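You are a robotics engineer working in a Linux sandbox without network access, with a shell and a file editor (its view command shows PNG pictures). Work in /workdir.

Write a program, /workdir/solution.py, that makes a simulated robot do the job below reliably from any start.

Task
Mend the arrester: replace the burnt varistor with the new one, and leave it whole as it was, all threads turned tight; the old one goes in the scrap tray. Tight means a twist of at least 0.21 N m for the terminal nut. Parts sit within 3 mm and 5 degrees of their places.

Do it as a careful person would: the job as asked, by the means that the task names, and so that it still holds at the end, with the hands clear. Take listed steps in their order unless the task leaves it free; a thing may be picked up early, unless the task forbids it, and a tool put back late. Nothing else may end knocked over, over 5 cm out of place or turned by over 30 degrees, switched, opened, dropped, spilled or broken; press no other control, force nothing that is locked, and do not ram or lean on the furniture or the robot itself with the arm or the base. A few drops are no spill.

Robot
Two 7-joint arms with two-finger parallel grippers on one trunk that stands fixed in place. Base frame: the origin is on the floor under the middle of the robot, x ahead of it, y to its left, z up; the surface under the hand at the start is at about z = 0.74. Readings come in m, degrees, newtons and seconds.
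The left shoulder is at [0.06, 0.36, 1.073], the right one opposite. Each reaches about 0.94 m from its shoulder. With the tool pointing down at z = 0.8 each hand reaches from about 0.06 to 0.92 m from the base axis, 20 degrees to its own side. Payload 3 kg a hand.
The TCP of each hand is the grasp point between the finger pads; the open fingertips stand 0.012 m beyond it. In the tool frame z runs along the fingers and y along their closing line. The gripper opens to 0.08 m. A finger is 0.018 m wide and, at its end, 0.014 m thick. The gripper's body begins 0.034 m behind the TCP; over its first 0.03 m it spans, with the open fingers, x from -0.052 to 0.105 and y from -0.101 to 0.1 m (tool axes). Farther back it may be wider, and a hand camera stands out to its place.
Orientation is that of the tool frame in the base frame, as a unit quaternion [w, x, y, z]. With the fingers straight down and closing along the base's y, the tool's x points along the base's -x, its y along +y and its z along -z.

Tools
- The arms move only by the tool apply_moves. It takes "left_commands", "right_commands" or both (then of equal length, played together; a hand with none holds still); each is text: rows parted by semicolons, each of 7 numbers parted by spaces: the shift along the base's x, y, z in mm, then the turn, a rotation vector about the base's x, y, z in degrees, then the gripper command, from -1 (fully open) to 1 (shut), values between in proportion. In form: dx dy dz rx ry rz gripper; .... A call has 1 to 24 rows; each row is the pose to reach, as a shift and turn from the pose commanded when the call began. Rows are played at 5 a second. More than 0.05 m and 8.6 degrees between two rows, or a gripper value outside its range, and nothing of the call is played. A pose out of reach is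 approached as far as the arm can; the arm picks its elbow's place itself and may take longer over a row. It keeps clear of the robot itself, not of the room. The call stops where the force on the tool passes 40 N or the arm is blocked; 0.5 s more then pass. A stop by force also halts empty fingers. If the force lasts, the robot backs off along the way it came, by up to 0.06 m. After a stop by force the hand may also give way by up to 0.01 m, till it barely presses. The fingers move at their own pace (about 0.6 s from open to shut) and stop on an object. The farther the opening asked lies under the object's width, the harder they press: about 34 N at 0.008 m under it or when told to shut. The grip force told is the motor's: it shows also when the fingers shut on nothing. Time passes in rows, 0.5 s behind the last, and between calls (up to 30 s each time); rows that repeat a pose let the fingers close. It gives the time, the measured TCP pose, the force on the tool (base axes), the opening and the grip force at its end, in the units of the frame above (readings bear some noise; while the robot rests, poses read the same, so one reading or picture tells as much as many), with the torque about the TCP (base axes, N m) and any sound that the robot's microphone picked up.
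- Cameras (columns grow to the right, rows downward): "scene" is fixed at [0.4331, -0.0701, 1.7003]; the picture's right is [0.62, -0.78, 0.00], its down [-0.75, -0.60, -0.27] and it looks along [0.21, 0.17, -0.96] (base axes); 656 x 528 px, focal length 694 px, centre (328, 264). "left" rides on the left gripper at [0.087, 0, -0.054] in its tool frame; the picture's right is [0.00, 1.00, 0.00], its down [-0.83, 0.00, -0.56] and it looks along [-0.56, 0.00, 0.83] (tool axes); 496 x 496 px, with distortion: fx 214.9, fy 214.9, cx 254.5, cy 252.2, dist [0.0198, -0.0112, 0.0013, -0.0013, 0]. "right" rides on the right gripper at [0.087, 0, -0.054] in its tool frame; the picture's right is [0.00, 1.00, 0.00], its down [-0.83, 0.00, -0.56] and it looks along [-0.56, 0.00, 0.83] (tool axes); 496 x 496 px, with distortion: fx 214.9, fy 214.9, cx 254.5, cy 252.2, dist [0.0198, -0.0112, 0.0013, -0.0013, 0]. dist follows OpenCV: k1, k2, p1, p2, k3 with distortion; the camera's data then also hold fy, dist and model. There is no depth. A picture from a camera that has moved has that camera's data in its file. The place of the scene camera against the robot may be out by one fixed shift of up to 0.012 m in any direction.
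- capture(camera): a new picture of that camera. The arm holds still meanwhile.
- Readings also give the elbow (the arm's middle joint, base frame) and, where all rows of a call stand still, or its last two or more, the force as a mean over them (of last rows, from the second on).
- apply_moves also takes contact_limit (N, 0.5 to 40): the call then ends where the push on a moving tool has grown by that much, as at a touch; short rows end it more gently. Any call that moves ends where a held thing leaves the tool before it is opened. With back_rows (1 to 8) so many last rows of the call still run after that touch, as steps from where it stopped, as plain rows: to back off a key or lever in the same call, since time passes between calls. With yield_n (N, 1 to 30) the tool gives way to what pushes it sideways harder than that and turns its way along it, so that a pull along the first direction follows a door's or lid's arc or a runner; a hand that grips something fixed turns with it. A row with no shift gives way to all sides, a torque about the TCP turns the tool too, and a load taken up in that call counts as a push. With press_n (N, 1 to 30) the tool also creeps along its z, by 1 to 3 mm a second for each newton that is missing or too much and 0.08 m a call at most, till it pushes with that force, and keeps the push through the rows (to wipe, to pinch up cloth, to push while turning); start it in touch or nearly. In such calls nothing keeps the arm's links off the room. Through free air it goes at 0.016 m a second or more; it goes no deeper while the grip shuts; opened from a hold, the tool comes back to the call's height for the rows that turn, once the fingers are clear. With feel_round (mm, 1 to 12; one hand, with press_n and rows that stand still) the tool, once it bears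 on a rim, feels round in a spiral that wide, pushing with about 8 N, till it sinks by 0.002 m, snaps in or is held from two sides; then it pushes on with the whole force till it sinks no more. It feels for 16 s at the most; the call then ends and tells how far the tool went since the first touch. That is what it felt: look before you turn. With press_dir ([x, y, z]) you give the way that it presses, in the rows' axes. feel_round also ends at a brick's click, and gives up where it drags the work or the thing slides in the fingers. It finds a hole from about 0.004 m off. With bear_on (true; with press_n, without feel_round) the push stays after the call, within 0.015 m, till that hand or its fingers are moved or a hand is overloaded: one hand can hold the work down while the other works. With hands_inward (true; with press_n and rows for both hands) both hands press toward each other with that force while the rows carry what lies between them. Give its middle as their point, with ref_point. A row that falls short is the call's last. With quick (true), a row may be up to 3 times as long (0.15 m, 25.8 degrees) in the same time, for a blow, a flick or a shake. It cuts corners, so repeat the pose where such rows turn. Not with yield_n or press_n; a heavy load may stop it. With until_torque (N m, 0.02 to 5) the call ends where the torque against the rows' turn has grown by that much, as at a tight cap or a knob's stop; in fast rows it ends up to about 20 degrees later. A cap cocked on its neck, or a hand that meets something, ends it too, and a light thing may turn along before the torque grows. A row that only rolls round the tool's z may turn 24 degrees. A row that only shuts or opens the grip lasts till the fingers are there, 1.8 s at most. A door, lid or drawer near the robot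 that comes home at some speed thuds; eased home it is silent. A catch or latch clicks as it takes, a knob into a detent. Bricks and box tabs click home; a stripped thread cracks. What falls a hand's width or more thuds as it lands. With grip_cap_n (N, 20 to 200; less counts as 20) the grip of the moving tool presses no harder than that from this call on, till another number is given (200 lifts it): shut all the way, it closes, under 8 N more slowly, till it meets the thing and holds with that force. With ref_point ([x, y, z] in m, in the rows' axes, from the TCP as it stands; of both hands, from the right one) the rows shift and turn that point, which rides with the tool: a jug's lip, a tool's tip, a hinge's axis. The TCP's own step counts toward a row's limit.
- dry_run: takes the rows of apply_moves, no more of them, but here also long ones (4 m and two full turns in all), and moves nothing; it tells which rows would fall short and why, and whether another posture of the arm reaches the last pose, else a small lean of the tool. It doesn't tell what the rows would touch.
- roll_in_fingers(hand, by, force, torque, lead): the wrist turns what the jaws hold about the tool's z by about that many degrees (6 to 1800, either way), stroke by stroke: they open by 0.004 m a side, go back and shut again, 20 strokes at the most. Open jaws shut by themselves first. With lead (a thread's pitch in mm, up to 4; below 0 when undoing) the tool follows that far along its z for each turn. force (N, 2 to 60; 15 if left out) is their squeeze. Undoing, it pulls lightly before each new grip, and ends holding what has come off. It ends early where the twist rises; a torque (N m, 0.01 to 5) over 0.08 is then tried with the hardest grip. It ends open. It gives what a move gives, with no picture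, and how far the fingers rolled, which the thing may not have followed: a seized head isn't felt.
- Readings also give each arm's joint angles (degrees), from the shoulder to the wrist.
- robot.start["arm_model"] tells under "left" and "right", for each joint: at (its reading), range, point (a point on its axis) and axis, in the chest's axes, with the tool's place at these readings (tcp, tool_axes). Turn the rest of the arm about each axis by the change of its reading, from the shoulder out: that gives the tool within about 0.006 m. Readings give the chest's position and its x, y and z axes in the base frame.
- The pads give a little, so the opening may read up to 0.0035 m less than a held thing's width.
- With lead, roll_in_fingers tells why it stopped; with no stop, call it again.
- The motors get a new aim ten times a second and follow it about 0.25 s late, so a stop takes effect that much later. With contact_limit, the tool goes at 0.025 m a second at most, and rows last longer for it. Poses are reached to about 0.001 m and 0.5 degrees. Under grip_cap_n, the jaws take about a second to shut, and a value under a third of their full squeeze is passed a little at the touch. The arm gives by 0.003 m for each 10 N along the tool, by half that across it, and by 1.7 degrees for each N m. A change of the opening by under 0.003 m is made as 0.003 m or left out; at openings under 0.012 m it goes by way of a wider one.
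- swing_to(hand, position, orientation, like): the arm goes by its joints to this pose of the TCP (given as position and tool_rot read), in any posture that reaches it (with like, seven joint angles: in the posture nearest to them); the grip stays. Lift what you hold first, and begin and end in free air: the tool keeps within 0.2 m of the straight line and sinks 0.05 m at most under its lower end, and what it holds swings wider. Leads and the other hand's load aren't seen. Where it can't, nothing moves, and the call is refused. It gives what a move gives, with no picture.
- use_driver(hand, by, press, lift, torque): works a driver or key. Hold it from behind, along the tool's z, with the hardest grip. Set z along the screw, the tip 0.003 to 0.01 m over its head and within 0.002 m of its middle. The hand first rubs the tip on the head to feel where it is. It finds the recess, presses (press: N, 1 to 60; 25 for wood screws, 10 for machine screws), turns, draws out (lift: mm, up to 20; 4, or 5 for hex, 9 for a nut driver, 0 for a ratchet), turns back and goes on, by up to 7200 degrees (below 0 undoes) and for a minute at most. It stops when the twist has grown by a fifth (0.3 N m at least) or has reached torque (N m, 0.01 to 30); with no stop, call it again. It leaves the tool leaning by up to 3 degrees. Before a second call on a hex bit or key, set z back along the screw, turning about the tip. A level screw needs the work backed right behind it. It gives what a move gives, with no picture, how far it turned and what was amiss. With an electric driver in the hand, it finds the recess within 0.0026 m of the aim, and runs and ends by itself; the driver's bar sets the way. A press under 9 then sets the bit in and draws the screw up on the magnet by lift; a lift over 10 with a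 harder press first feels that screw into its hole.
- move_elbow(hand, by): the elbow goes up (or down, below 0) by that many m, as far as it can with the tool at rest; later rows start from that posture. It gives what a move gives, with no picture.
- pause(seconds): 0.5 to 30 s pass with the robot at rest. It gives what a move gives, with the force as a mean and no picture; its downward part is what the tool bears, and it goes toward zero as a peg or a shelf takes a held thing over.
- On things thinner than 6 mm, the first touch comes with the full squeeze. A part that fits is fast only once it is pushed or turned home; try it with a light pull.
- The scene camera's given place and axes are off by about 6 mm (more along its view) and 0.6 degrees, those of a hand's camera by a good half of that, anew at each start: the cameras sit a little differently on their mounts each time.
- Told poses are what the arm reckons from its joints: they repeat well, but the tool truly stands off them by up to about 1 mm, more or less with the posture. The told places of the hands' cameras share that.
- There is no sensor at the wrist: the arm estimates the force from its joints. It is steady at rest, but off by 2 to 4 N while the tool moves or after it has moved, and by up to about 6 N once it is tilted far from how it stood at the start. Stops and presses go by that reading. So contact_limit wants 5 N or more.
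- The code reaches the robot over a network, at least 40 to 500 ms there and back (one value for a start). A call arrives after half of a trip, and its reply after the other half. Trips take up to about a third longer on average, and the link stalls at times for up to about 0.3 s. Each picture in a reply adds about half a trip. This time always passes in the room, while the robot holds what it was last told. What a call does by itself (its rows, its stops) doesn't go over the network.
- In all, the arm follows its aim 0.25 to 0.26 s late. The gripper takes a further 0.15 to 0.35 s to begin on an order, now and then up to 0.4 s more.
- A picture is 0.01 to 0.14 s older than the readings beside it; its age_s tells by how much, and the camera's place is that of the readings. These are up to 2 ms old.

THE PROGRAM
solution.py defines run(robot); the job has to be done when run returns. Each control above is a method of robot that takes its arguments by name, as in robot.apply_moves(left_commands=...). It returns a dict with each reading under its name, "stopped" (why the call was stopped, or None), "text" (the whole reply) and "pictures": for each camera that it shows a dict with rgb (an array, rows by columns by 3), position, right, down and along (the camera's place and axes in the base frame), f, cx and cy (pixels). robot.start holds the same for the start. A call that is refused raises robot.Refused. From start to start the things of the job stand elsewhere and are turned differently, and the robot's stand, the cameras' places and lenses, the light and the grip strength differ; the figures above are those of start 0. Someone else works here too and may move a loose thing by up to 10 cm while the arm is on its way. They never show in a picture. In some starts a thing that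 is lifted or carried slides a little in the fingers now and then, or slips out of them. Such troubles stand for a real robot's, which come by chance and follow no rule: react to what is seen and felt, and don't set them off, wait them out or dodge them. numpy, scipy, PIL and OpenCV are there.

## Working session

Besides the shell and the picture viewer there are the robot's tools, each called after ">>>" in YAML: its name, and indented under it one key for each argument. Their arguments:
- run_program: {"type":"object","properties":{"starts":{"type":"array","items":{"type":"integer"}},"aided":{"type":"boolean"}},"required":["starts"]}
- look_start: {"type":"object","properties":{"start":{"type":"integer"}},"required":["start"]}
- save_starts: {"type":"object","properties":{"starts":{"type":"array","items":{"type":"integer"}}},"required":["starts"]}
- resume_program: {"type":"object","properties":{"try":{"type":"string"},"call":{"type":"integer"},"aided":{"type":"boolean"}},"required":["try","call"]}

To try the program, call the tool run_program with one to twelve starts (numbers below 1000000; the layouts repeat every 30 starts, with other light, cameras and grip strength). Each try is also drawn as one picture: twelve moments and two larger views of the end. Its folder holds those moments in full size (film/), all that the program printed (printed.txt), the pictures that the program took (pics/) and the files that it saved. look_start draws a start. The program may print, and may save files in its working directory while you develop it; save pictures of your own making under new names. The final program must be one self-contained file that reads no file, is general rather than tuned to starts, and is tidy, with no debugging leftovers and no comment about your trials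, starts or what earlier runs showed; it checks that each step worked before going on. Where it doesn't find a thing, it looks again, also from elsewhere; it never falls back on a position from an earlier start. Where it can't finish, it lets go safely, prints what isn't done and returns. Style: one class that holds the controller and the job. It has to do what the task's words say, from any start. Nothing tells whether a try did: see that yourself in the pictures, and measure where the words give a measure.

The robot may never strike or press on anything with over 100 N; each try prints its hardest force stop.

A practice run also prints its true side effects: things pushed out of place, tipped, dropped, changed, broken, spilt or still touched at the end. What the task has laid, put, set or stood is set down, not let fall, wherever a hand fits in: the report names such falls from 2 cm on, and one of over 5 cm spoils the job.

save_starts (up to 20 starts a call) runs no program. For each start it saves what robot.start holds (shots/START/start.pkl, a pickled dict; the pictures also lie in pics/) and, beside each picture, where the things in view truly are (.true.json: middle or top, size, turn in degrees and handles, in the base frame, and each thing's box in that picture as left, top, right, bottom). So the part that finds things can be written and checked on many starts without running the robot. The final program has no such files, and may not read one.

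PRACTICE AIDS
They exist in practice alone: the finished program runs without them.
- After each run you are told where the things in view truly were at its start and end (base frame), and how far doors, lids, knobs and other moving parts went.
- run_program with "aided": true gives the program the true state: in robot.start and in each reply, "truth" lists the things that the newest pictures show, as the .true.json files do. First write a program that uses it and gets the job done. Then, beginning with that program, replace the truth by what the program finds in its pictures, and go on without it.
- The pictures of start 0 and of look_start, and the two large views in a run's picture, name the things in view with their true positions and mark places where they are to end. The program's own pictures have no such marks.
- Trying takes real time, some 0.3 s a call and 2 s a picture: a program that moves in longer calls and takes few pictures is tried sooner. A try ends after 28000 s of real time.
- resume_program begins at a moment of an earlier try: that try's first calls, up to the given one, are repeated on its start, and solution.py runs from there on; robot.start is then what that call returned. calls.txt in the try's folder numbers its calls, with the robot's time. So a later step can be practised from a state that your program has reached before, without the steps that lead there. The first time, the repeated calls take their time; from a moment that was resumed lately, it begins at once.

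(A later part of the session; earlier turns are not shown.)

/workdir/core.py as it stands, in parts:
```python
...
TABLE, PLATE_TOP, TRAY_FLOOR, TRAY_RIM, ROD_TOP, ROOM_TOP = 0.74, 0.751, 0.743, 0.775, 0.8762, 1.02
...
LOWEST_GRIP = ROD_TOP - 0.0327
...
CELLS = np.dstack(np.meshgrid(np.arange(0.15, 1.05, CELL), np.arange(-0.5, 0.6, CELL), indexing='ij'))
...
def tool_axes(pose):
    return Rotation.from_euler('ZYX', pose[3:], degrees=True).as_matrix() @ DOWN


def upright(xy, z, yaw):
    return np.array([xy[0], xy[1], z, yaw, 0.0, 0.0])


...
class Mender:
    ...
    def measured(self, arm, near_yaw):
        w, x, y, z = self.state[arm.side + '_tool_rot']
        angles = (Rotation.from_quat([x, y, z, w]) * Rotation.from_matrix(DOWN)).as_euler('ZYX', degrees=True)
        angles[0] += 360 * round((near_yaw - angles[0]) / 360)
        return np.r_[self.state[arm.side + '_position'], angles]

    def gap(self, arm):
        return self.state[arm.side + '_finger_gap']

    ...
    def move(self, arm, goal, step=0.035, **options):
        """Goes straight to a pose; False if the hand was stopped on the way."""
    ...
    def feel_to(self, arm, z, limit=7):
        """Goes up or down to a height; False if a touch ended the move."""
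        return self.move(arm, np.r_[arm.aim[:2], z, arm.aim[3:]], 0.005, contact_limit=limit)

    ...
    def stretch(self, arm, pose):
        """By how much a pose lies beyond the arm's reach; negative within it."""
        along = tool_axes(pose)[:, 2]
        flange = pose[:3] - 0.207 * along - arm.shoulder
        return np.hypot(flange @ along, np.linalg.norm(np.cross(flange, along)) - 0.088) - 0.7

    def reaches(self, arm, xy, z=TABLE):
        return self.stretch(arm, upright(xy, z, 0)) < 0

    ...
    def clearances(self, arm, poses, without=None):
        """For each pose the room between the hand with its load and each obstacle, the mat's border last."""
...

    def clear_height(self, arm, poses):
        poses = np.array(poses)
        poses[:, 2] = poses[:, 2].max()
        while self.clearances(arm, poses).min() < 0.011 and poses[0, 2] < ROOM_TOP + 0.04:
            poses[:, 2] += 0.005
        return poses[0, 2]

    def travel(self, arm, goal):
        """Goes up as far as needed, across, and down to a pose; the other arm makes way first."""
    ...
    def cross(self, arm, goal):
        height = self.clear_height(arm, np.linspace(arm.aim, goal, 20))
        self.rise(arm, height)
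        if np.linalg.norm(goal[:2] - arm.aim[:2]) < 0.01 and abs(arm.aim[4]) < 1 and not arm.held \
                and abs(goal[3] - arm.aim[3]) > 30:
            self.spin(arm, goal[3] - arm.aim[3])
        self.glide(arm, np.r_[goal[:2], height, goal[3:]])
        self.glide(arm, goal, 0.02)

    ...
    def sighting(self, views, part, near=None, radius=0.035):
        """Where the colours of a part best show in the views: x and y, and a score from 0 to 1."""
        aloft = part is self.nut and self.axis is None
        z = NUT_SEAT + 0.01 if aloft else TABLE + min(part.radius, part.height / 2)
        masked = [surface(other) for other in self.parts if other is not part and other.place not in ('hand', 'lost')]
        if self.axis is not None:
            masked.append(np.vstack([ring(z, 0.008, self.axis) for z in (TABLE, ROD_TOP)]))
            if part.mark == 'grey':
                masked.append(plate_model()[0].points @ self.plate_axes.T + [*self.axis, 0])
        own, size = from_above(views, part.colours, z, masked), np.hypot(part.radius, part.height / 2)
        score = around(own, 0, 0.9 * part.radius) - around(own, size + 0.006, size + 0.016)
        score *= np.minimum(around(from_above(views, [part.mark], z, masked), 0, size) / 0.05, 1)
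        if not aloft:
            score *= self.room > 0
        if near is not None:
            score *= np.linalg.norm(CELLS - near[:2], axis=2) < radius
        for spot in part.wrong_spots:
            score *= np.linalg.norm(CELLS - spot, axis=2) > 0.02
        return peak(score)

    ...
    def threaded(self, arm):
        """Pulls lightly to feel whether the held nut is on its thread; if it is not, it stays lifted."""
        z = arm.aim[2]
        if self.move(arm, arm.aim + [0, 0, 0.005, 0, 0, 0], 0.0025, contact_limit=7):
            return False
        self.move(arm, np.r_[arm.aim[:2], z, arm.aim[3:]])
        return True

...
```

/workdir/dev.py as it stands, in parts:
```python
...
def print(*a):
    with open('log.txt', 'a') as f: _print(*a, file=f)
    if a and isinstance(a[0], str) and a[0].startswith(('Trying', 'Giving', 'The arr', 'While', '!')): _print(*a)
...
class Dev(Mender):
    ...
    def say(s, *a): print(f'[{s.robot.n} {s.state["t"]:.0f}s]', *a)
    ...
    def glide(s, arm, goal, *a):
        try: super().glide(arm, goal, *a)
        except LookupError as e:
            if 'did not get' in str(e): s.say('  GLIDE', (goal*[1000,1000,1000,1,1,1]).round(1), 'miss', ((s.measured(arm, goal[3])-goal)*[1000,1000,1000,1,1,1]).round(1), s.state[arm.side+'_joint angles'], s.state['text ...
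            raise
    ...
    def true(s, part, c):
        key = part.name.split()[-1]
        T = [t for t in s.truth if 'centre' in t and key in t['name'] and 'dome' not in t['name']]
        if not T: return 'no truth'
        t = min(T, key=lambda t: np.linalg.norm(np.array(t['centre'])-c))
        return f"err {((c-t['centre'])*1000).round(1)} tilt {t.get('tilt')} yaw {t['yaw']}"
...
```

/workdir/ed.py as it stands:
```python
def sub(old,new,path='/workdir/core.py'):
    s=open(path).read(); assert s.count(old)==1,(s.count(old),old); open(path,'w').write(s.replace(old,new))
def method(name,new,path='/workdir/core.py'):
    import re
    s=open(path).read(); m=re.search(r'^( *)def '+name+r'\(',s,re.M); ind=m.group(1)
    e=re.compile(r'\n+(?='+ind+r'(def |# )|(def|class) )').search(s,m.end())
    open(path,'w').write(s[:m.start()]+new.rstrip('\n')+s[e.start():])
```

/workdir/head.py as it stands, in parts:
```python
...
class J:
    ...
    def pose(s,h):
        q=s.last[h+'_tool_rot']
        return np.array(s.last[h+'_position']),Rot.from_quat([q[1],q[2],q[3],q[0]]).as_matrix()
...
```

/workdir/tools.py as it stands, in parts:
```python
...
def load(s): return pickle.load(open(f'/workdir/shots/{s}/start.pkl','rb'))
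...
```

```bash
cd /workdir && sed -n 680,970p core.py; cat dev.py; cat mk.sh lg.sh ed.py
```

```text
        self.glide(arm, np.r_[arm.aim[:2], min(arm.aim[2], surface(part)[:, 2].max() + 0.025), arm.aim[3:]], 0.02)
        if not self.feel_to(arm, z) and arm.aim[2] > z + 0.002:
            self.rise(arm, arm.aim[2] + 0.04)
            part.place = 'lost'
            raise LookupError(f'the fingers met something over the {part.name}')

    def pick_up(self, arm, part):
        """Takes a part from the mat, after looking at it from above and again from between the fingers."""
        if not arm.calibrated:
            self.calibrate(arm, part, part.model)
        self.set_gap(arm, part.width + 0.026)
        for _ in range(3):
            pose = self.roomiest(arm, middle(part), part.foot[2] + part.hold, arm.aim[3], part)
            self.hover(arm, pose, part.foot[2] + part.height + 0.035)
            if not self.measure(self.look(arm), part):
                part.place = 'lost'
                raise LookupError(f'the {part.name} is not where it was')
            if not self.reaches(arm, middle(part)):
                raise LookupError(f'the {part.name} has moved out of reach')
            if np.linalg.norm(middle(part)[:2] - pose[:2]) < 0.012:
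                break
        self.glide(arm, upright(part.foot, arm.aim[2], pose[3]))
        self.lower_around(arm, part, pose[2])
        if not self.measure(self.look(arm), part) or np.linalg.norm(part.foot[:2] - arm.aim[:2]) > 0.006:
            self.rise(arm, part.foot[2] + part.height + 0.035)
            raise LookupError(f'the {part.name} is not between the fingers')
        self.glide(arm, upright(part.foot, pose[2], pose[3]))
        self.grasp(arm, part)
        self.rise(arm, pose[2] + 0.02)

    def take_off(self, arm, part):
        """Takes the topmost part from the rod."""
        z = max(part.foot[2] + part.hold, LOWEST_GRIP)
        if z - 0.012 > part.foot[2] + part.height - 0.004:
            raise RuntimeError(f'the {part.name} sits too low on the rod for the fingers')
        self.set_gap(arm, part.width + 0.02)
        low, high = self.yaw_range(arm, self.axis)
        yaw = low if part is self.nut else np.clip(arm.aim[3], low + 50, high - 50)
        self.hover(arm, upright(self.axis, 0, yaw), part.foot[2] + part.height + 0.025)
        self.lower_around(arm, part, z)
        self.grasp(arm, part)
        if part is self.nut:
            self.unscrew(arm)
        self.rise(arm, ROD_TOP + part.gripped + 0.014)

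    def threaded(self, arm):
        """Pulls lightly to feel whether the held nut is on its thread; if it is not, it stays lifted."""
        z = arm.aim[2]
        if self.move(arm, arm.aim + [0, 0, 0.005, 0, 0, 0], 0.0025, contact_limit=7):
            return False
        self.move(arm, np.r_[arm.aim[:2], z, arm.aim[3:]])
        return True

    def regrip(self, arm, yaw):
        """Lets go of the threaded nut, turns the wrist and takes the nut again."""
        arm.held, self.nut.place = None, 'rod'
        self.nut.foot = np.r_[self.axis, arm.aim[2] - self.nut.gripped]
        self.set_gap(arm, self.nut.width + 0.008)
        self.spin(arm, yaw - arm.aim[3])
        self.grasp(arm, self.nut)

    def unscrew(self, arm):
        low, high = self.yaw_range(arm, self.axis)
        for _ in range(14):
            self.spin(arm, high - arm.aim[3], PITCH)
            if not self.threaded(arm):
                return
            self.regrip(arm, low)
        raise RuntimeError('the nut does not come off')

    def set_down(self, arm, xy, place):
        part, ground = arm.held, self.ground(xy)
        pose = self.roomiest(arm, xy, ground + part.gripped, arm.aim[3])
        self.hover(arm, pose, pose[2] + 0.014)
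        if self.feel_to(arm, pose[2] - 0.006, 6) or arm.aim[2] > pose[2] + 0.012:
            self.rise(arm, arm.aim[2] + 0.02)
            raise LookupError(f'the {part.name} found no firm ground')
        self.release(arm, place, np.r_[xy, ground])
        if not self.measure(self.look(arm), part):
            part.place = 'lost'
            raise LookupError(f'the {part.name} did not stay where it was put')

    def scrap(self, arm):
        for lift in 0.15, 0.22:
            pose = self.roomiest(arm, self.tray_spot(arm), TRAY_FLOOR + arm.held.gripped, arm.aim[3])
            self.hover(arm, pose, TABLE + lift)
            if self.sight_tray([self.look(arm)]):
                if not self.reaches(arm, self.tray_spot(arm)):
                    raise LookupError('the tray has moved out of reach')
                return self.set_down(arm, self.tray_spot(arm), 'tray')
        part = arm.held
        self.set_down(arm, self.free_spot(part, self.arms), 'table')
        part.place = 'lost'
        raise LookupError('the tray is not where it was')

    def put_on(self, arm):
        """Slides the held part down the rod to its seat, or screws it on if it is the nut."""
        part = arm.held
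        low, high = self.yaw_range(arm, self.axis)
        home = (-part.turn - (low + high) / 2 + 180) % 360 - 180 + (low + high) / 2
        yaw = high if part is self.nut else np.clip(home if part is self.housing else arm.aim[3], low, high)
        self.travel(arm, upright(self.axis, ROD_TOP + part.gripped + 0.014, yaw))
        self.hold_pose(arm)
        if part is self.nut:
            self.screw_on(arm)
        else:
            z = max(part.seat + part.gripped, LOWEST_GRIP)
            self.feel_to(arm, max(z - 0.003, LOWEST_GRIP))
            if arm.aim[2] > z + 0.005:
                self.play(arm, np.zeros((3, 6)), arm.aim, press_n=8, feel_round=4)
            if arm.aim[2] > z + 0.005:
                self.rise(arm, ROD_TOP + part.gripped + 0.014)
                self.set_down(arm, self.free_spot(part, [arm]), 'table')
                raise LookupError(f'the {part.name} did not go down the rod')
        self.release(arm, 'arrester', np.r_[self.axis, part.seat])
        self.rise(arm, ROD_TOP + 0.02)
        lift = self.height_on_rod(self.look(arm), part)
        if lift is None or abs(lift) > 0.002:
            part.place = 'lost'
            raise LookupError(f'the {part.name} does not sit on its seat')

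    def screw_on(self, arm):
        low, high = self.yaw_range(arm, self.axis)
        self.feel_to(arm, ROD_TOP + self.nut.gripped - 0.004, 6)
        self.spin(arm, low - arm.aim[3], PITCH, press_n=5)
        if not self.threaded(arm):
            self.rise(arm, ROD_TOP + self.nut.gripped + 0.014)
            self.set_down(arm, self.free_spot(self.nut, [arm]), 'table')
            raise LookupError('the thread of the nut did not catch')
        for _ in range(14):
            self.regrip(arm, high)
            if arm.aim[2] - self.nut.gripped > NUT_SEAT + 0.0025:
                self.spin(arm, low - arm.aim[3], PITCH)
                continue
            while arm.aim[3] > low + 60 and not self.spin(arm, low + 30 - arm.aim[3], PITCH, 12, until_torque=0.2):
                if self.twist(arm, 3) > TIGHT - 0.05:
                    break
            else:
                continue
            self.regrip(arm, high)
            if self.twist(arm, 14) >= TIGHT:
                return
        raise RuntimeError('the nut does not get tight')

    def twist(self, arm, steps):
        """Turns the nut on in small steps and gives the mean twist against that, in N m."""
        readings = []
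        for _ in range(steps):
            self.spin(arm, -10, step=5)
            readings.append(self.state[arm.side + '_moment'][2])
        return np.mean(readings)

    def bring(self, part, goal):
        """Gets a part to the table, the tray or its seat, by way of the table if no arm reaches both ends."""
        for _ in range(12):
            try:
                if part.place == 'lost':
                    self.search(part)
                elif part.place != goal:
                    self.carry(part, goal)
            except LookupError as trouble:
                print(f'Trying again: {trouble}.')
            if part.place == goal:
                return
        raise RuntimeError(f'the {part.name} does not get to the {goal}')

    def carry(self, part, goal):
        arms = sorted(self.arms, key=lambda arm: arm is not self.main)
        able = {'table': arms, 'arrester': [self.main],
                'tray': [arm for arm in arms if self.reaches(arm, self.tray_spot(arm))]}[goal]
        near, sides = [arm for arm in arms if arm.held is part], [arm.side for arm in able]
        if part.place in ('arrester', 'rod'):
            near = [self.main]
        elif part.place != 'hand':
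            near = [arm for arm in arms if self.reaches(arm, middle(part))]
        if not able or not near:
            raise RuntimeError(f'the {part.name} or the {goal} is out of reach')
        arm = next((arm for arm in near if arm.side in sides), near[0])
        if part.place in ('arrester', 'rod'):
            self.take_off(arm, part)
        elif part.place != 'hand':
            self.pick_up(arm, part)
        if goal == 'table' or arm.side not in sides:
            self.set_down(arm, self.free_spot(part, [arm, able[0]]), 'table')
        elif goal == 'tray':
            self.scrap(arm)
        else:
            self.put_on(arm)

    # The job

    def find_work(self):
        """Maps the mat and finds the arrester, the tray and the new varistor."""
        for attempt in range(3):
            try:
                views = self.survey(attempt)
                self.map_mat(views)
                spot, score = self.sighting(views, self.nut)
                if score < 0.4 or not self.sight_tray(views):
                    raise LookupError('the arrester or the tray is not in sight')
                for part in self.nut, self.housing:
                    part.place, part.foot = 'arrester', np.r_[spot, part.seat]
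                if not self.reaches(self.main, spot, 1.0):
                    self.main = min(self.arms, key=lambda arm: self.stretch(arm, upright(spot, 1.0, 0)))
                self.housing.place = 'lost'
                whole = raised(self.nut.model, 0) + raised(self.housing.model, HOUSING_SEAT - NUT_SEAT)
                whole += [body(piece.points - UP * NUT_SEAT, [(rim - UP * NUT_SEAT, side) for rim, side in piece.rims])
                          for piece in plate_model()]
                self.plate_axes = self.calibrate(self.main, self.nut, whole)
            except LookupError as trouble:
                print(f'Trying again: {trouble}.')
                continue
            self.axis = self.nut.foot[:2]
            self.housing.place, self.housing.foot = 'arrester', np.r_[self.axis, HOUSING_SEAT]
            spot, score = self.sighting(views, self.spare)
            if score > 0.3:
                self.spare.place, self.spare.foot = 'table', np.r_[spot, TABLE]
            return
        raise RuntimeError('the arrester and the tray were not found')

    def read_stack(self):
        """Looks at the bared stack; gives the burnt varistor and the sound ones over it, from the bottom up."""
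        arm, seats = self.main, STACK_FOOT + self.spare.height * np.arange(4)
        low, high = self.yaw_range(arm, self.axis)
        for yaw in np.clip(arm.aim[3], low + 50, high - 50), low + 20, high - 20:
            self.hover(arm, upright(self.axis, 0, yaw), ROD_TOP + 0.02)
            view = self.look(arm)
            side = ring(0, self.spare.radius, self.axis)
            side = side[np.argsort(np.linalg.norm(side - view.position, axis=1))[:13]]
            green = np.array([np.mean([sampled(np.float32(view.keys['green']), project(view, side + UP * (seat + z)))
                                       for z in (0.008, 0.011, 0.014)]) for seat in seats])
            if np.sum(green < 0.15) == 1 and np.sum(green > 0.3) == 3:
                level = int(green.argmin())
                stack = [new_part('varistor' if k > level else 'burnt varistor', seats[k]) for k in range(level, 4)]
                for part in stack:
                    part.place, part.foot = 'arrester', np.r_[self.axis, part.seat]
                self.parts += stack
                self.spare.seat = seats[level]
                return stack[0], stack[1:]
        raise RuntimeError('no single burnt varistor shows in the stack')

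    def mend(self):
        self.undone = ['open the arrester', 'scrap the burnt varistor', 'fit the new varistor',
                       'close the arrester', 'tighten the nut']
        self.find_work()
        self.bring(self.nut, 'table')
        self.bring(self.housing, 'table')
        self.undone.pop(0)
        burnt, upper = self.read_stack()
        for part in upper[::-1]:
            self.bring(part, 'table')
        self.bring(burnt, 'tray')
        self.undone.pop(0)
        self.bring(self.spare, 'arrester')
        self.undone.pop(0)
        for part in upper + [self.housing]:
            self.bring(part, 'arrester')
        self.undone.pop(0)
        self.bring(self.nut, 'arrester')
        self.undone.pop(0)

    def withdraw(self):
        """Sets down whatever is still held and takes both hands clear."""
        for arm in self.arms:
            try:
                if arm.held and np.linalg.norm(arm.aim[:2] - self.axis) < 0.01 \
                        and arm.aim[2] - arm.held.gripped < ROD_TOP:
                    self.release(arm, 'rod', arm.aim[:3] - UP * arm.held.gripped)
                elif arm.held:
                    self.set_down(arm, self.free_spot(arm.held, [arm]), 'table')
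            except (LookupError, self.robot.Refused) as trouble:
                print(f'While letting go: {trouble}.')
            try:
                self.rest(arm)
            except (LookupError, self.robot.Refused) as trouble:
                print(f'While withdrawing: {trouble}.')

    def run(self):
        try:
            self.mend()
            print('The arrester is mended.')
        except (RuntimeError, LookupError, self.robot.Refused) as trouble:
            print(f'Giving up: {trouble}. Not done: {", ".join(self.undone)}.')
        self.withdraw()


def run(robot):
    Mender(robot).run()


import pickle, traceback, time
np.set_printoptions(precision=2, suppress=True, linewidth=200)
_print = print
def print(*a):
    with open('log.txt', 'a') as f: _print(*a, file=f)
    if a and isinstance(a[0], str) and a[0].startswith(('Trying', 'Giving', 'The arr', 'While', '!')): _print(*a)
_align = align
def align(setting, spread, *a):
    n, s = _align(setting, spread, *a); align.last = (n, s); return n, s
class Spy:
    def __init__(s, r): s.r = r; s.start = r.start; s.Refused = r.Refused; s.n = 0
    def apply_moves(s, **k): s.n += 1; return s.r.apply_moves(**k)
    def capture(s, **k): s.n += 1; s.shot = s.r.capture(**k); return s.shot
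class Dev(Mender):
    def __init__(s, r):
        s.k = 0; s.truth = []; super().__init__(Spy(r))
    def say(s, *a): print(f'[{s.robot.n} {s.state["t"]:.0f}s]', *a)
    def play(s, arm, rows, goal, **o):
        try: return super().play(arm, rows, goal, **o)
        finally:
            st = s.state
            if st['stopped'] or o: s.say('  play', o, (s.measured(arm, goal[3])*[1000,1000,1000,1,1,1]).round(1), 'F', st[arm.side+'_contact_force'], 'Mz', st[arm.side+'_moment'][2], 'gap', s.gap(arm), (st['stopped'] or '')[:200].replace('the force on the tool changed by as much as was asked','touch').replace("the commanded pose now lies on the row's line, as far along as the tool got",'line'))
            snd = [l for l in st['text'].split('\n') if any(w in l for w in ('sound', 'thud', 'click', 'crack', 'hear'))]
            if snd: s.say('  SOUND', snd)
    def glide(s, arm, goal, *a):
        try: super().glide(arm, goal, *a)
        except LookupError as e:
            if 'did not get' in str(e): s.say('  GLIDE', (goal*[1000,1000,1000,1,1,1]).round(1), 'miss', ((s.measured(arm, goal[3])-goal)*[1000,1000,1000,1,1,1]).round(1), s.state[arm.side+'_joint angles'], s.state['text'][:150].replace('\n','|'))
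            raise
    def look(s, arm):
        v = super().look(arm); s.truth = s.robot.shot.get('truth', []); s.k += 1
        d = {k: x for k, x in vars(v).items() if k not in ('rgb', 'keys')}
        pickle.dump(dict(view=d, raw=s.robot.shot['pictures'][arm.side]['rgb'], truth=s.truth, pose=s.measured(arm, arm.aim[3]), gap=s.gap(arm), side=arm.side, n=s.robot.n,
                         me={k: x for k, x in vars(s).items() if k in ('parts', 'axis', 'plate_axes', 'tray', 'arms')}, room=np.float16(s.room)), open(f'look_{s.k:03d}.pkl', 'wb'))
        return v
    def true(s, part, c):
        key = part.name.split()[-1]
        T = [t for t in s.truth if 'centre' in t and key in t['name'] and 'dome' not in t['name']]
        if not T: return 'no truth'
        t = min(T, key=lambda t: np.linalg.norm(np.array(t['centre'])-c))
        return f"err {((c-t['centre'])*1000).round(1)} tilt {t.get('tilt')} yaw {t['yaw']}"
    def calibrate(s, arm, part, model):
        try: return super().calibrate(arm, part, model)
        finally: s.say('calibrate', arm.side, part.name, part.foot.round(4), 'share', round(align.last[1], 2), 'mount', (arm.mount.position*1000).round(1), 'yaw', align.last[0][8], s.true(part, middle(part)))
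    def measure(s, view, part):
        ok = super().measure(view, part); sc = match(view, part, part.foot, part.axes, [1e-5,1e-5,0,0])[0]
        s.say(f'measure#{s.k}', part.name, ok, (middle(part)*1000).round(1), 'axis', part.axes[:,2], 'score', round(sc, 2), s.true(part, middle(part))); return ok
    def height_on_rod(s, view, part):
        h = super().height_on_rod(view, part); sc = match(view, part, np.r_[s.axis, part.seat+(h or 0)], LEVEL, [.0003,.0003,1e-5,0])[0]
        s.say(f'on rod#{s.k}', part.name, None if h is None else round(h*1000, 1), 'score', round(sc, 2), s.true(part, np.r_[s.axis, part.seat+part.height/2])); return h
    def hold_pose(s, arm):
        r = super().hold_pose(arm); p = s.measured(arm, 0)
        s.say(f'hold#{s.k}', arm.held.name, (align.last[0]*1000).round(1), round(align.last[1], 2), 'yaw', round(arm.aim[3]), s.true(arm.held, p[:3]-UP*(arm.held.gripped-arm.held.height/2))); return r
    def sighting(s, views, part, *a, **k):
        r = super().sighting(views, part, *a, **k)
        if len(views) > 1: s.say(f'sighting#{s.k}', part.name, r[0].round(3), round(r[1], 2))
        return r
    def sight_tray(s, views):
        ok = super().sight_tray(views); T = [t for t in s.truth if t['name'] == 'scrap tray' and 'centre' in t]
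        s.say(f'tray#{s.k}', ok, ok and s.tray.mean(0).round(3), T and T[0]['centre']); return ok
    def grasp(s, arm, part):
        try: super().grasp(arm, part)
        finally: s.say('grasp', arm.side, part.name, (arm.aim*[1000,1000,1000,1,1,1]).round(1), 'gap', s.gap(arm), 'N', s.state[arm.side+'_gripper_force'], 'F', s.state[arm.side+'_contact_force'])
    def twist(s, arm, *a):
        t = super().twist(arm, *a); s.say('twist', a, round(t, 3)); return t
    def carry(s, part, goal):
        s.say('== carry', part.name, part.place, '->', goal); return super().carry(part, goal)
def run(robot):
    try: Dev(robot).run()
    except Exception: print('!' + traceback.format_exc()[-900:])
#!/bin/bash
cd /workdir; if [ "$1" = final ]; then cp core.py solution.py; else cat core.py dev.py > solution.py; fi; python -c "import solution"
#!/bin/bash
cat /workdir/runs/$1_start$2/log.txt | sed 's/stopped in row//; s/(left hand)://; s/(right hand)://; s/; the commanded pose is now the measured one/ M/; s/contact_limit/cl/; s/  */ /g; s/axis \[0. 0. 1.\] //' | cut -c1-${3:-170}
def sub(old,new,path='/workdir/core.py'):
    s=open(path).read(); assert s.count(old)==1,(s.count(old),old); open(path,'w').write(s.replace(old,new))
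def method(name,new,path='/workdir/core.py'):
    import re
    s=open(path).read(); m=re.search(r'^( *)def '+name+r'\(',s,re.M); ind=m.group(1)
    e=re.compile(r'\n+(?='+ind+r'(def |# )|(def|class) )').search(s,m.end())
    open(path,'w').write(s[:m.start()]+new.rstrip('\n')+s[e.start():])
```

```bash
cd /workdir && ./mk.sh dev && ./lg.sh 015 1 190 | grep -v 'play {.cl.: 7}' | tail -42; ls runs/015_start1; sed -n 150,172p runs/015_start1/calls.txt | cut -c1-260
```

```text
[97 161s] measure#10 housing True [ 590.1 -100.5 791.5] score 0.76 err [ 0.1 -0.5 0.5] tilt 0 yaw -60.0
[101 164s] == carry varistor arrester -> table
[106 172s] grasp left varistor [700. -20.4 854. -5.7 -0.1 0.2] gap 0.0298 N 36.1 F [0.0, -1.8, 1.8]
[110 180s] play {'cl': 6} [590. 60.2 755.6 4.2 0.1 -0.1] F [-0.2, -0.7, 1.4] Mz 0.22 gap 0.0298 4 touch; line
[113 182s] measure#12 varistor True [589.8 60.3 751. ] score 0.8 err [-0.2 0.3 0. ] tilt 0 yaw -80.0
[113 182s] == carry burnt varistor arrester -> tray
[118 191s] grasp left burnt varistor [699.8 -20.5 843.5 4.3 0. -0. ] gap 0.0289 N 36.5 F [0.2, -0.1, 1.8]
[122 199s] play {'cl': 6} [590.8 149.8 767. 4.2 0. -0.1] F [0.7, -1.3, 0.8] Mz 0.2 gap 0.0289 5 touch; line
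[125 201s] measure#13 burnt varistor True [589.5 150.5 751. ] score 0.8 err [-0.5 -0.5 0. ] tilt 0 yaw -90.0
[125 201s] == carry burnt varistor table -> tray
[140 231s] calibrate right burnt varistor [0.59 0.15 0.74] share 0.77 mount [ 88.8 3.4 -50.3] yaw -0.013812591849554034 err [ 1. -0.8 0. ] tilt 0 yaw -90.0
[144 234s] measure#18 burnt varistor True [591. 150.7 751. ] score 0.81 err [ 1. -0.3 0. ] tilt 0 yaw -90.0
[148 239s] measure#19 burnt varistor True [590.8 149.7 751. ] score 0.59 err [ 0.8 -1.3 0. ] tilt 0 yaw -90.0
[150 242s] grasp right burnt varistor [590.9 149.7 756.1 -51.1 0. -0.1] gap 0.0298 N 35.8 F [0.5, -0.1, -0.1]
[154 248s] tray#20 True [ 0.71 -0.21] [0.708, -0.22, 0.757]
[157 255s] play {'cl': 6} [ 715.7 -214.5 759.4 -30.9 -0. -0.1] F [2.6, 0.3, 2.0] Mz 0.02 gap 0.0298 4 touch; line
[160 258s] measure#21 burnt varistor True [ 715.1 -213.7 754. ] score 0.9 err [ 0.1 -0.7 0. ] tilt 0 yaw -69.0
[160 258s] == carry new varistor table -> arrester
Trying again: the left hand did not get where it was sent.
[164 272s] == carry new varistor table -> arrester
Trying again: the left hand did not get where it was sent.
[165 273s] == carry new varistor table -> arrester
Trying again: the left hand did not get where it was sent.
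[166 274s] == carry new varistor table -> arrester
Trying again: the left hand did not get where it was sent.
[167 275s] == carry new varistor table -> arrester
Trying again: the left hand did not get where it was sent.
[168 276s] == carry new varistor table -> arrester
Trying again: the left hand did not get where it was sent.
[169 277s] == carry new varistor table -> arrester
Trying again: the left hand did not get where it was sent.
[170 278s] == carry new varistor table -> arrester
Trying again: the left hand did not get where it was sent.
[171 279s] == carry new varistor table -> arrester
Trying again: the left hand did not get where it was sent.
[172 280s] == carry new varistor table -> arrester
Trying again: the left hand did not get where it was sent.
[173 280s] == carry new varistor table -> arrester
Trying again: the left hand did not get where it was sent.
[174 281s] == carry new varistor table -> arrester
Trying again: the left hand did not get where it was sent.
Giving up: the new varistor does not get to the arrester. Not done: fit the new varistor, close the arrester, tighten the nut.
calls.txt
film
film.png
log.txt
look_001.pkl
look_002.pkl
look_003.pkl
look_004.pkl
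look_005.pkl
look_006.pkl
look_007.pkl
look_008.pkl
look_009.pkl
look_010.pkl
look_011.pkl
look_012.pkl
look_013.pkl
look_014.pkl
look_015.pkl
look_016.pkl
look_017.pkl
look_018.pkl
look_019.pkl
look_020.pkl
look_021.pkl
pics
printed.txt
solution.py
150 241.7 s apply_moves
151 242.8 s apply_moves
152 245.1 s apply_moves
153 248.5 s apply_moves
154 248.7 s capture
155 251.7 s apply_moves
156 253.6 s apply_moves
157 255.2 s apply_moves
158 256.5 s apply_moves
159 257.8 s apply_moves
160 257.9 s capture
161 259.2 s apply_moves
162 264.3 s apply_moves
163 267.4 s apply_moves
164 272.4 s apply_moves
165 273.2 s apply_moves
166 274.1 s apply_moves
167 275.0 s apply_moves
168 275.9 s apply_moves
169 276.8 s apply_moves
170 277.8 s apply_moves
171 278.7 s apply_moves
172 279.6 s apply_moves
```

```bash
cd /workdir && ./lg.sh 015 6 190 | sed -n '/new varistor table/,+32p' | head -50
```

```text
[120 190s] == carry new varistor table -> arrester
[125 197s] measure#14 new varistor True [470.8 40.4 751. ] score 0.94 err [-0.2 -0.6 0. ] tilt 0 yaw -76.0
[128 201s] play {'cl': 7} [471.5 40.2 768.2 -9.3 -0.3 -0.4] F [1.7, 1.0, 1.3] Mz -0.11 gap 0.0556 6 touch; line
Trying again: the fingers met something over the new varistor.
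[137 214s] tray#17 True [ 0.6 -0.14] [0.593, -0.141, 0.757]
[137 214s] sighting#17 new varistor [0.47 0.04] 0.77
[137 214s] == carry new varistor table -> arrester
[141 221s] measure#18 new varistor True [470.5 40.5 751. ] score 0.93 err [-0.5 -0.5 0. ] tilt 0 yaw -76.0
[144 225s] play {'cl': 7} [470.7 41. 767.4 -0.1 0.1 -0.2] F [0.6, 1.2, 0.3] Mz 0.03 gap 0.0556 7 touch; line
Trying again: the fingers met something over the new varistor.
[153 239s] tray#21 True [ 0.6 -0.14] [0.593, -0.141, 0.757]
[153 239s] sighting#21 new varistor [0.47 0.04] 0.75
[153 239s] == carry new varistor table -> arrester
[157 246s] measure#22 new varistor True [470.5 40.4 751. ] score 0.91 err [-0.5 -0.6 0. ] tilt 0 yaw -76.0
[160 250s] play {'cl': 7} [471.5 40.8 765.5 -0.1 0.1 -0.3] F [0.0, 0.7, -0.6] Mz -0.03 gap 0.0556 7 touch; line
Trying again: the fingers met something over the new varistor.
[169 264s] tray#25 True [ 0.6 -0.14] [0.593, -0.141, 0.757]
[169 264s] sighting#25 new varistor [0.47 0.04] 0.77
[169 264s] == carry new varistor table -> arrester
[173 270s] measure#26 new varistor True [471. 40.4 751. ] score 0.97 err [ 0. -0.6 0. ] tilt 0 yaw -76.0
[176 274s] play {'cl': 7} [471.2 40.7 755.5 -0.1 0.2 0.1] F [-0.1, 1.1, 0.2] Mz 0.12 gap 0.0556 
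[177 274s] measure#27 new varistor True [470.3 40.7 751. ] score 0.72 err [-0.7 -0.3 0. ] tilt 0 yaw -76.0
[179 276s] grasp left new varistor [470.3 40.9 755.9 0.1 -0. -0. ] gap 0.0295 N 37.8 F [-0.1, 0.0, 0.5]
[183 281s] hold#28 new varistor [-0.1 -0.5 21.6 0.2] 0.78 yaw 0 err [-0.4 -0.5 -0.4] tilt 0 yaw -77.0
[184 285s] play {'cl': 7} [549.4 29. 843.6 0.2 -0.1 0.1] F [0.7, 0.9, -0.4] Mz 0.15 gap 0.0295 
[188 288s] on rod#29 new varistor 0.2 score 0.85 err [-0.2 0.5 0. ] tilt 0 yaw -77.0
[188 288s] == carry varistor table -> arrester
[193 296s] measure#30 varistor True [589.7 160.5 751. ] score 0.7 err [-0.3 0.5 0. ] tilt 0 yaw 177.0
[196 300s] play {'cl': 7} [ 589.4 160.6 756.3 -139.6 0. 0. ] F [-1.5, 0.9, 0.5] Mz 0.06 gap 0.0556 
[197 300s] measure#31 varistor True [589.7 160.3 751. ] score 0.73 err [-0.3 0.3 0. ] tilt 0 yaw 177.0
[198 302s] grasp left varistor [ 589.8 160.1 756. -139.7 0. 0.1] gap 0.03 N 37.8 F [-1.7, 1.4, 0.4]
[202 306s] hold#32 varistor [-0.2 0.5 16.7 0.1] 0.84 yaw -140 err [0.9 0.5 0.9] tilt 0 yaw 177.0
[203 310s] play {'cl': 7} [ 550.1 29.6 854.4 -140. 0.1 -0.1] F [-0.5, 1.0, 1.0] Mz 0.0 gap 0.03 12 touch; line
```

```bash
cd /workdir && cat > /tmp/e.py <<'EOF'
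from ed import *
method('feel_to', '''    def feel_to(self, arm, z, slack=0.002):
        """Goes down to a height; False if something holds the hand up more than slack over it."""
        for _ in range(4):
            before = arm.aim[2]
            self.move(arm, np.r_[arm.aim[:2], z, arm.aim[3:]], 0.005, contact_limit=7)
            if arm.aim[2] < z + slack or arm.aim[2] > before - 0.0015:
                break
        return arm.aim[2] < z + slack
''')
sub("if not self.feel_to(arm, z) and arm.aim[2] > z + 0.002:", "if not self.feel_to(arm, z):")
sub('''        if self.feel_to(arm, pose[2] - 0.006, 6) or arm.aim[2] > pose[2] + 0.012:
''','''        self.feel_to(arm, pose[2] - 0.006, 0.008)
        if not -0.0045 < self.height(arm) - pose[2] < 0.014:
''')
sub('''            self.feel_to(arm, max(z - 0.003, LOWEST_GRIP))
            if arm.aim[2] > z + 0.005:
''','''            if not self.feel_to(arm, max(z - 0.003, LOWEST_GRIP), 0.005):
''')
sub("self.feel_to(arm, ROD_TOP + self.nut.gripped - 0.004, 6)","self.feel_to(arm, ROD_TOP + self.nut.gripped - 0.004, 0.005)")
sub('''    def gap(self, arm):
''','''    def height(self, arm):
        return self.state[arm.side + '_position'][2]

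    def gap(self, arm):
''')
method('threaded','''    def threaded(self, arm):
        """Pulls lightly to feel whether the held nut is on its thread; if it is not, it stays lifted."""
        z, before = arm.aim[2], self.height(arm)
        self.move(arm, arm.aim + [0, 0, 0.006, 0, 0, 0], 0.0025, contact_limit=7)
        if self.height(arm) > before + 0.0035:
            return False
        self.move(arm, np.r_[arm.aim[:2], z, arm.aim[3:]])
        return True
''')
method('clear_height','''    def clear_height(self, arm, poses):
        """The least height, no lower than the lowest of the poses, at which all of them leave room."""
        poses = np.array(poses)
        poses[:, 2] = poses[:, 2].min()
        while self.clearances(arm, poses).min() < 0.011 and poses[0, 2] < ROOM_TOP + 0.04:
            poses[:, 2] += 0.005
        return poses[0, 2]
''')
sub("self.glide(arm, np.r_[goal[:2], height, goal[3:]])","self.glide(arm, np.r_[goal[:2], max(height, goal[2]), goal[3:]])")
sub('''        if not aloft:
            score *= self.room > 0
''','''        score *= self.room > (0.04 if aloft else 0)
''')
EOF
python /tmp/e.py; python - <<'EOF'
import json
d=json.load(open('/workdir/shots/0/pics/000_scene.true.json')) if __import__('os').path.exists('/workdir/shots/0/pics/000_scene.true.json') else None
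print(json.dumps(d)[:1800] if d else __import__('os').listdir('/workdir/shots/0'))
EOF
grep -h 'hold#' runs/01[45]*/log.txt | cut -c1-120 | head -40
```

```text
{"time_s": 0.0, "things": [{"name": "varistor", "centre": [0.677, 0.212, 0.751], "size": [0.03, 0.03, 0.022], "yaw": 163.0, "tilt": 0, "foot_top_z": [0.74, 0.762], "box": [273, 177, 295, 202]}, {"name": "arrester housing", "centre": [0.7, 0.08, 0.815], "size": [0.066, 0.066, 0.103], "yaw": -90.0, "tilt": 0, "foot_top_z": [0.764, 0.867], "box": [343, 187, 394, 249]}, {"name": "terminal nut", "centre": [0.7, 0.08, 0.876], "size": [0.032, 0.032, 0.018], "yaw": -90.0, "tilt": 0, "foot_top_z": [0.867, 0.885], "box": [357, 188, 383, 215]}, {"name": "scrap tray", "top": [0.679, -0.126, 0.743], "size": [0.12, 0.09], "yaw": -114.0}, {"name": "tail resistor", "centre": [0.705, -0.32, 0.787], "size": [0.04, 0.04, 0.094], "yaw": -75.0, "tilt": 0, "foot_top_z": [0.74, 0.834]}, {"name": "blue capacitor", "centre": [0.79, -0.32, 0.787], "size": [0.04, 0.04, 0.094], "yaw": -102.0, "tilt": 0, "foot_top_z": [0.74, 0.834]}, {"name": "connecting cup", "centre": [0.62, -0.32, 0.757], "size": [0.042, 0.042, 0.034], "yaw": -98.0, "tilt": 0, "foot_top_z": [0.74, 0.774]}, {"name": "scrap tray", "centre": [0.679, -0.126, 0.757], "size": [0.13, 0.1, 0.035], "yaw": -114.0, "tilt": 0, "foot_top_z": [0.74, 0.775], "box": [420, 272, 536, 393]}, {"name": "support insulator", "centre": [0.79, -0.4, 0.787], "size": [0.04, 0.04, 0.094], "yaw": -82.0, "tilt": 0, "foot_top_z": [0.74, 0.834]}, {"name": "connecting cup", "centre": [0.62, -0.4, 0.757], "size": [0.042, 0.042, 0.034], "yaw": -70.0, "tilt": 0, "foot_top_z": [0.74, 0.774]}, {"name": "connecting cup", "centre": [0.705, -0.4, 0.757], "size": [0.042, 0.042, 0.034], "yaw": -105.0, "tilt": 0,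 "foot_top_z": [0.74, 0.774]}, {"name": "yellow capacitor", "centre": [0.79, -0.48, 0.787], "size": [0.04, 0.04, 0.094], "yaw": -95.0, "tilt": 0, "foot_top_z": [0
[179 319s] hold#25 new varistor [-0.2  0.6  7.1  0.1] 0.88 yaw 50 err [0.3 0.8 0.4] tilt 0 yaw 163.0
[198 345s] hold#29 varistor [-0.3  0.6  7.2  0.1] 0.95 yaw -20 err [-0.3  0.3 -0.2] tilt 0 yaw -108.0
[217 371s] hold#33 housing [-0.1  0.3 -4.5  0.2] 0.74 yaw -20 err [ 0.8  0.9 -0. ] tilt 0 yaw -90.0
[236 401s] hold#37 nut [  0.    0.1 -10.2   0.2] 0.83 yaw 71 err [0.7 0.8 0. ] tilt 0 yaw 13.0
[159 262s] hold#23 new varistor [-0.3 -0.1  0.6  0.2] 0.94 yaw -14 err [-0.3  0.6  0.1] tilt 0 yaw -6.0
[179 297s] hold#27 varistor [-0.3  0.  11.6  0.1] 0.84 yaw 206 err [-0.1  1.2  0.1] tilt 0 yaw 110.0
[198 321s] hold#31 housing [  0.2   0.1 -10.4   0. ] 0.86 yaw 196 err [-0.2  0.6  0.6] tilt 0 yaw -90.0
[220 361s] hold#35 nut [ 0.   0.1 -7.2  0.1] 0.83 yaw 236 err [0.1 0.2 0.8] tilt 0 yaw -11.0
[239 387s] hold#37 nut [ 0.  -0.3 -1.   0.3] 0.86 yaw 236 err [-0.1  1.2  0.5] tilt 0 yaw -11.0
[255 410s] hold#39 nut [  0.   -0.5 -10.5   0.3] 0.84 yaw 236 err [-0.1  0.  -0.9] tilt 0 yaw -11.0
[137 212s] hold#16 new varistor [-0.3  0.2 15.2  0. ] 0.84 yaw -153 err [-0.1  1.1 -0.4] tilt 0 yaw 61.0
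[159 239s] hold#21 varistor [-0.2  0.5  8.3  0.1] 0.91 yaw -183 err [-0.2 -0.1  0.2] tilt 0 yaw -129.0
[177 260s] hold#25 housing [ 0.2  0.3 -5.9 -0. ] 0.88 yaw -212 err [-0.7 -0.7 -0.4] tilt 0 yaw -89.0
[196 292s] hold#29 nut [-0.  -0.3  9.   0.1] 0.98 yaw 68 err [ 0.3 -0.1 -0.3] tilt 0 yaw 70.0
[152 260s] hold#20 new varistor [-0.3  0.2 18.3  0.2] 0.82 yaw -90 err [0.8 1.2 0.2] tilt 0 yaw -20.0
[198 333s] hold#30 varistor [-0.2  0.1 22.7  0.1] 0.79 yaw 30 err [-0.1 -0.2  0.5] tilt 0 yaw -43.0
[216 362s] hold#34 housing [-0.1  0.3 -1.   0.2] 0.77 yaw 30 err [ 0.8 -0.7 -0.1] tilt 0 yaw -90.0
[236 396s] hold#38 nut [-0.  -0.4  4.3  0.2] 0.8 yaw 74 err [-0.3 -0.4 -0.5] tilt 0 yaw -6.0
[183 281s] hold#28 new varistor [-0.1 -0.5 21.6  0.2] 0.78 yaw 0 err [-0.4 -0.5 -0.4] tilt 0 yaw -77.0
[202 306s] hold#32 varistor [-0.2  0.5 16.7  0.1] 0.84 yaw -140 err [0.9 0.5 0.9] tilt 0 yaw 177.0
[221 329s] hold#36 housing [-0.3  0.1 -9.   0.1] 0.86 yaw -150 err [-0.5 -0.2 -0.1] tilt 0 yaw -91.0
[241 359s] hold#40 nut [ 0.   0.2 -3.2  0.1] 0.98 yaw 61 err [ 0.2  0.3 -0.2] tilt 0 yaw 45.0
[135 228s] hold#16 new varistor [-0.2 -0.6 18.2  0.1] 0.79 yaw -206 err [0.2 0.5 0.3] tilt 0 yaw -71.0
[154 255s] hold#20 varistor [-0.2 -0.3 20.9  0. ] 0.81 yaw -206 err [ 0.2 -0.3 -0.4] tilt 0 yaw 100.0
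[172 280s] hold#24 housing [-0.1  0.2 -5.6 -0.2] 0.87 yaw -166 err [ 0.4 -0.3 -0.5] tilt 0 yaw -90.0
[191 312s] hold#28 nut [-0.1 -0.2  6.7 -0.1] 0.98 yaw 54 err [0.4 0.1 0.2] tilt 0 yaw 80.0
```

```bash
cd /workdir && cat > /tmp/e.py <<'EOF'
from ed import *
sub("score *= np.linalg.norm(CELLS - spot, axis=2) > 0.02","score[np.linalg.norm(CELLS - spot, axis=2) < 0.025] *= 0.7")
sub('''                if not self.reaches(self.main, spot, 1.0):
                    self.main = min(self.arms, key=lambda arm: self.stretch(arm, upright(spot, 1.0, 0)))
''','''                self.main = next((arm for arm in self.arms if self.reaches(arm, spot, 1.0)), self.main)
''')
sub('''            part.place = 'lost'
            raise LookupError(f'the {part.name} was not where it seemed to be')''','''            part.place = 'lost'
            part.wrong_spots.append(centre[:2])
            raise LookupError(f'the {part.name} was not where it seemed to be')''')
sub('''            snd = [l''','''            s.trace(arm)
            snd = [l''','/workdir/dev.py')
sub('''    def glide(s, arm''','''    def trace(s, arm):
        T = [t for t in s.state.get('truth') or [] if 'centre' in t]; p = s.measured(arm, 0); A = tool_axes(p)
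        if not T: return
        if arm.held:
            key = arm.held.name.split()[-1]; c = [t for t in T if key in t['name'] and 'dome' not in t['name']]
            if c:
                t = min(c, key=lambda t: np.linalg.norm(np.array(t['centre'])-p[:3])); rel = np.r_[(np.array(t['centre'])-p[:3])@A*1000, t.get('tilt', 0)]
                if getattr(s, 'rel', None) is not None and np.abs(rel-s.rel).max() > 2: s.say('  SLID', arm.held.name, s.rel.round(1), '->', rel.round(1), 'at', (p[:3]*1000).round(0), 'gap', s.gap(arm)); s.rel = rel
                if getattr(s, 'rel', None) is None: s.rel = rel
        else: s.rel = None
    def glide(s, arm''','/workdir/dev.py')
EOF
python /tmp/e.py; ./mk.sh dev
```

```text
(no output)
```

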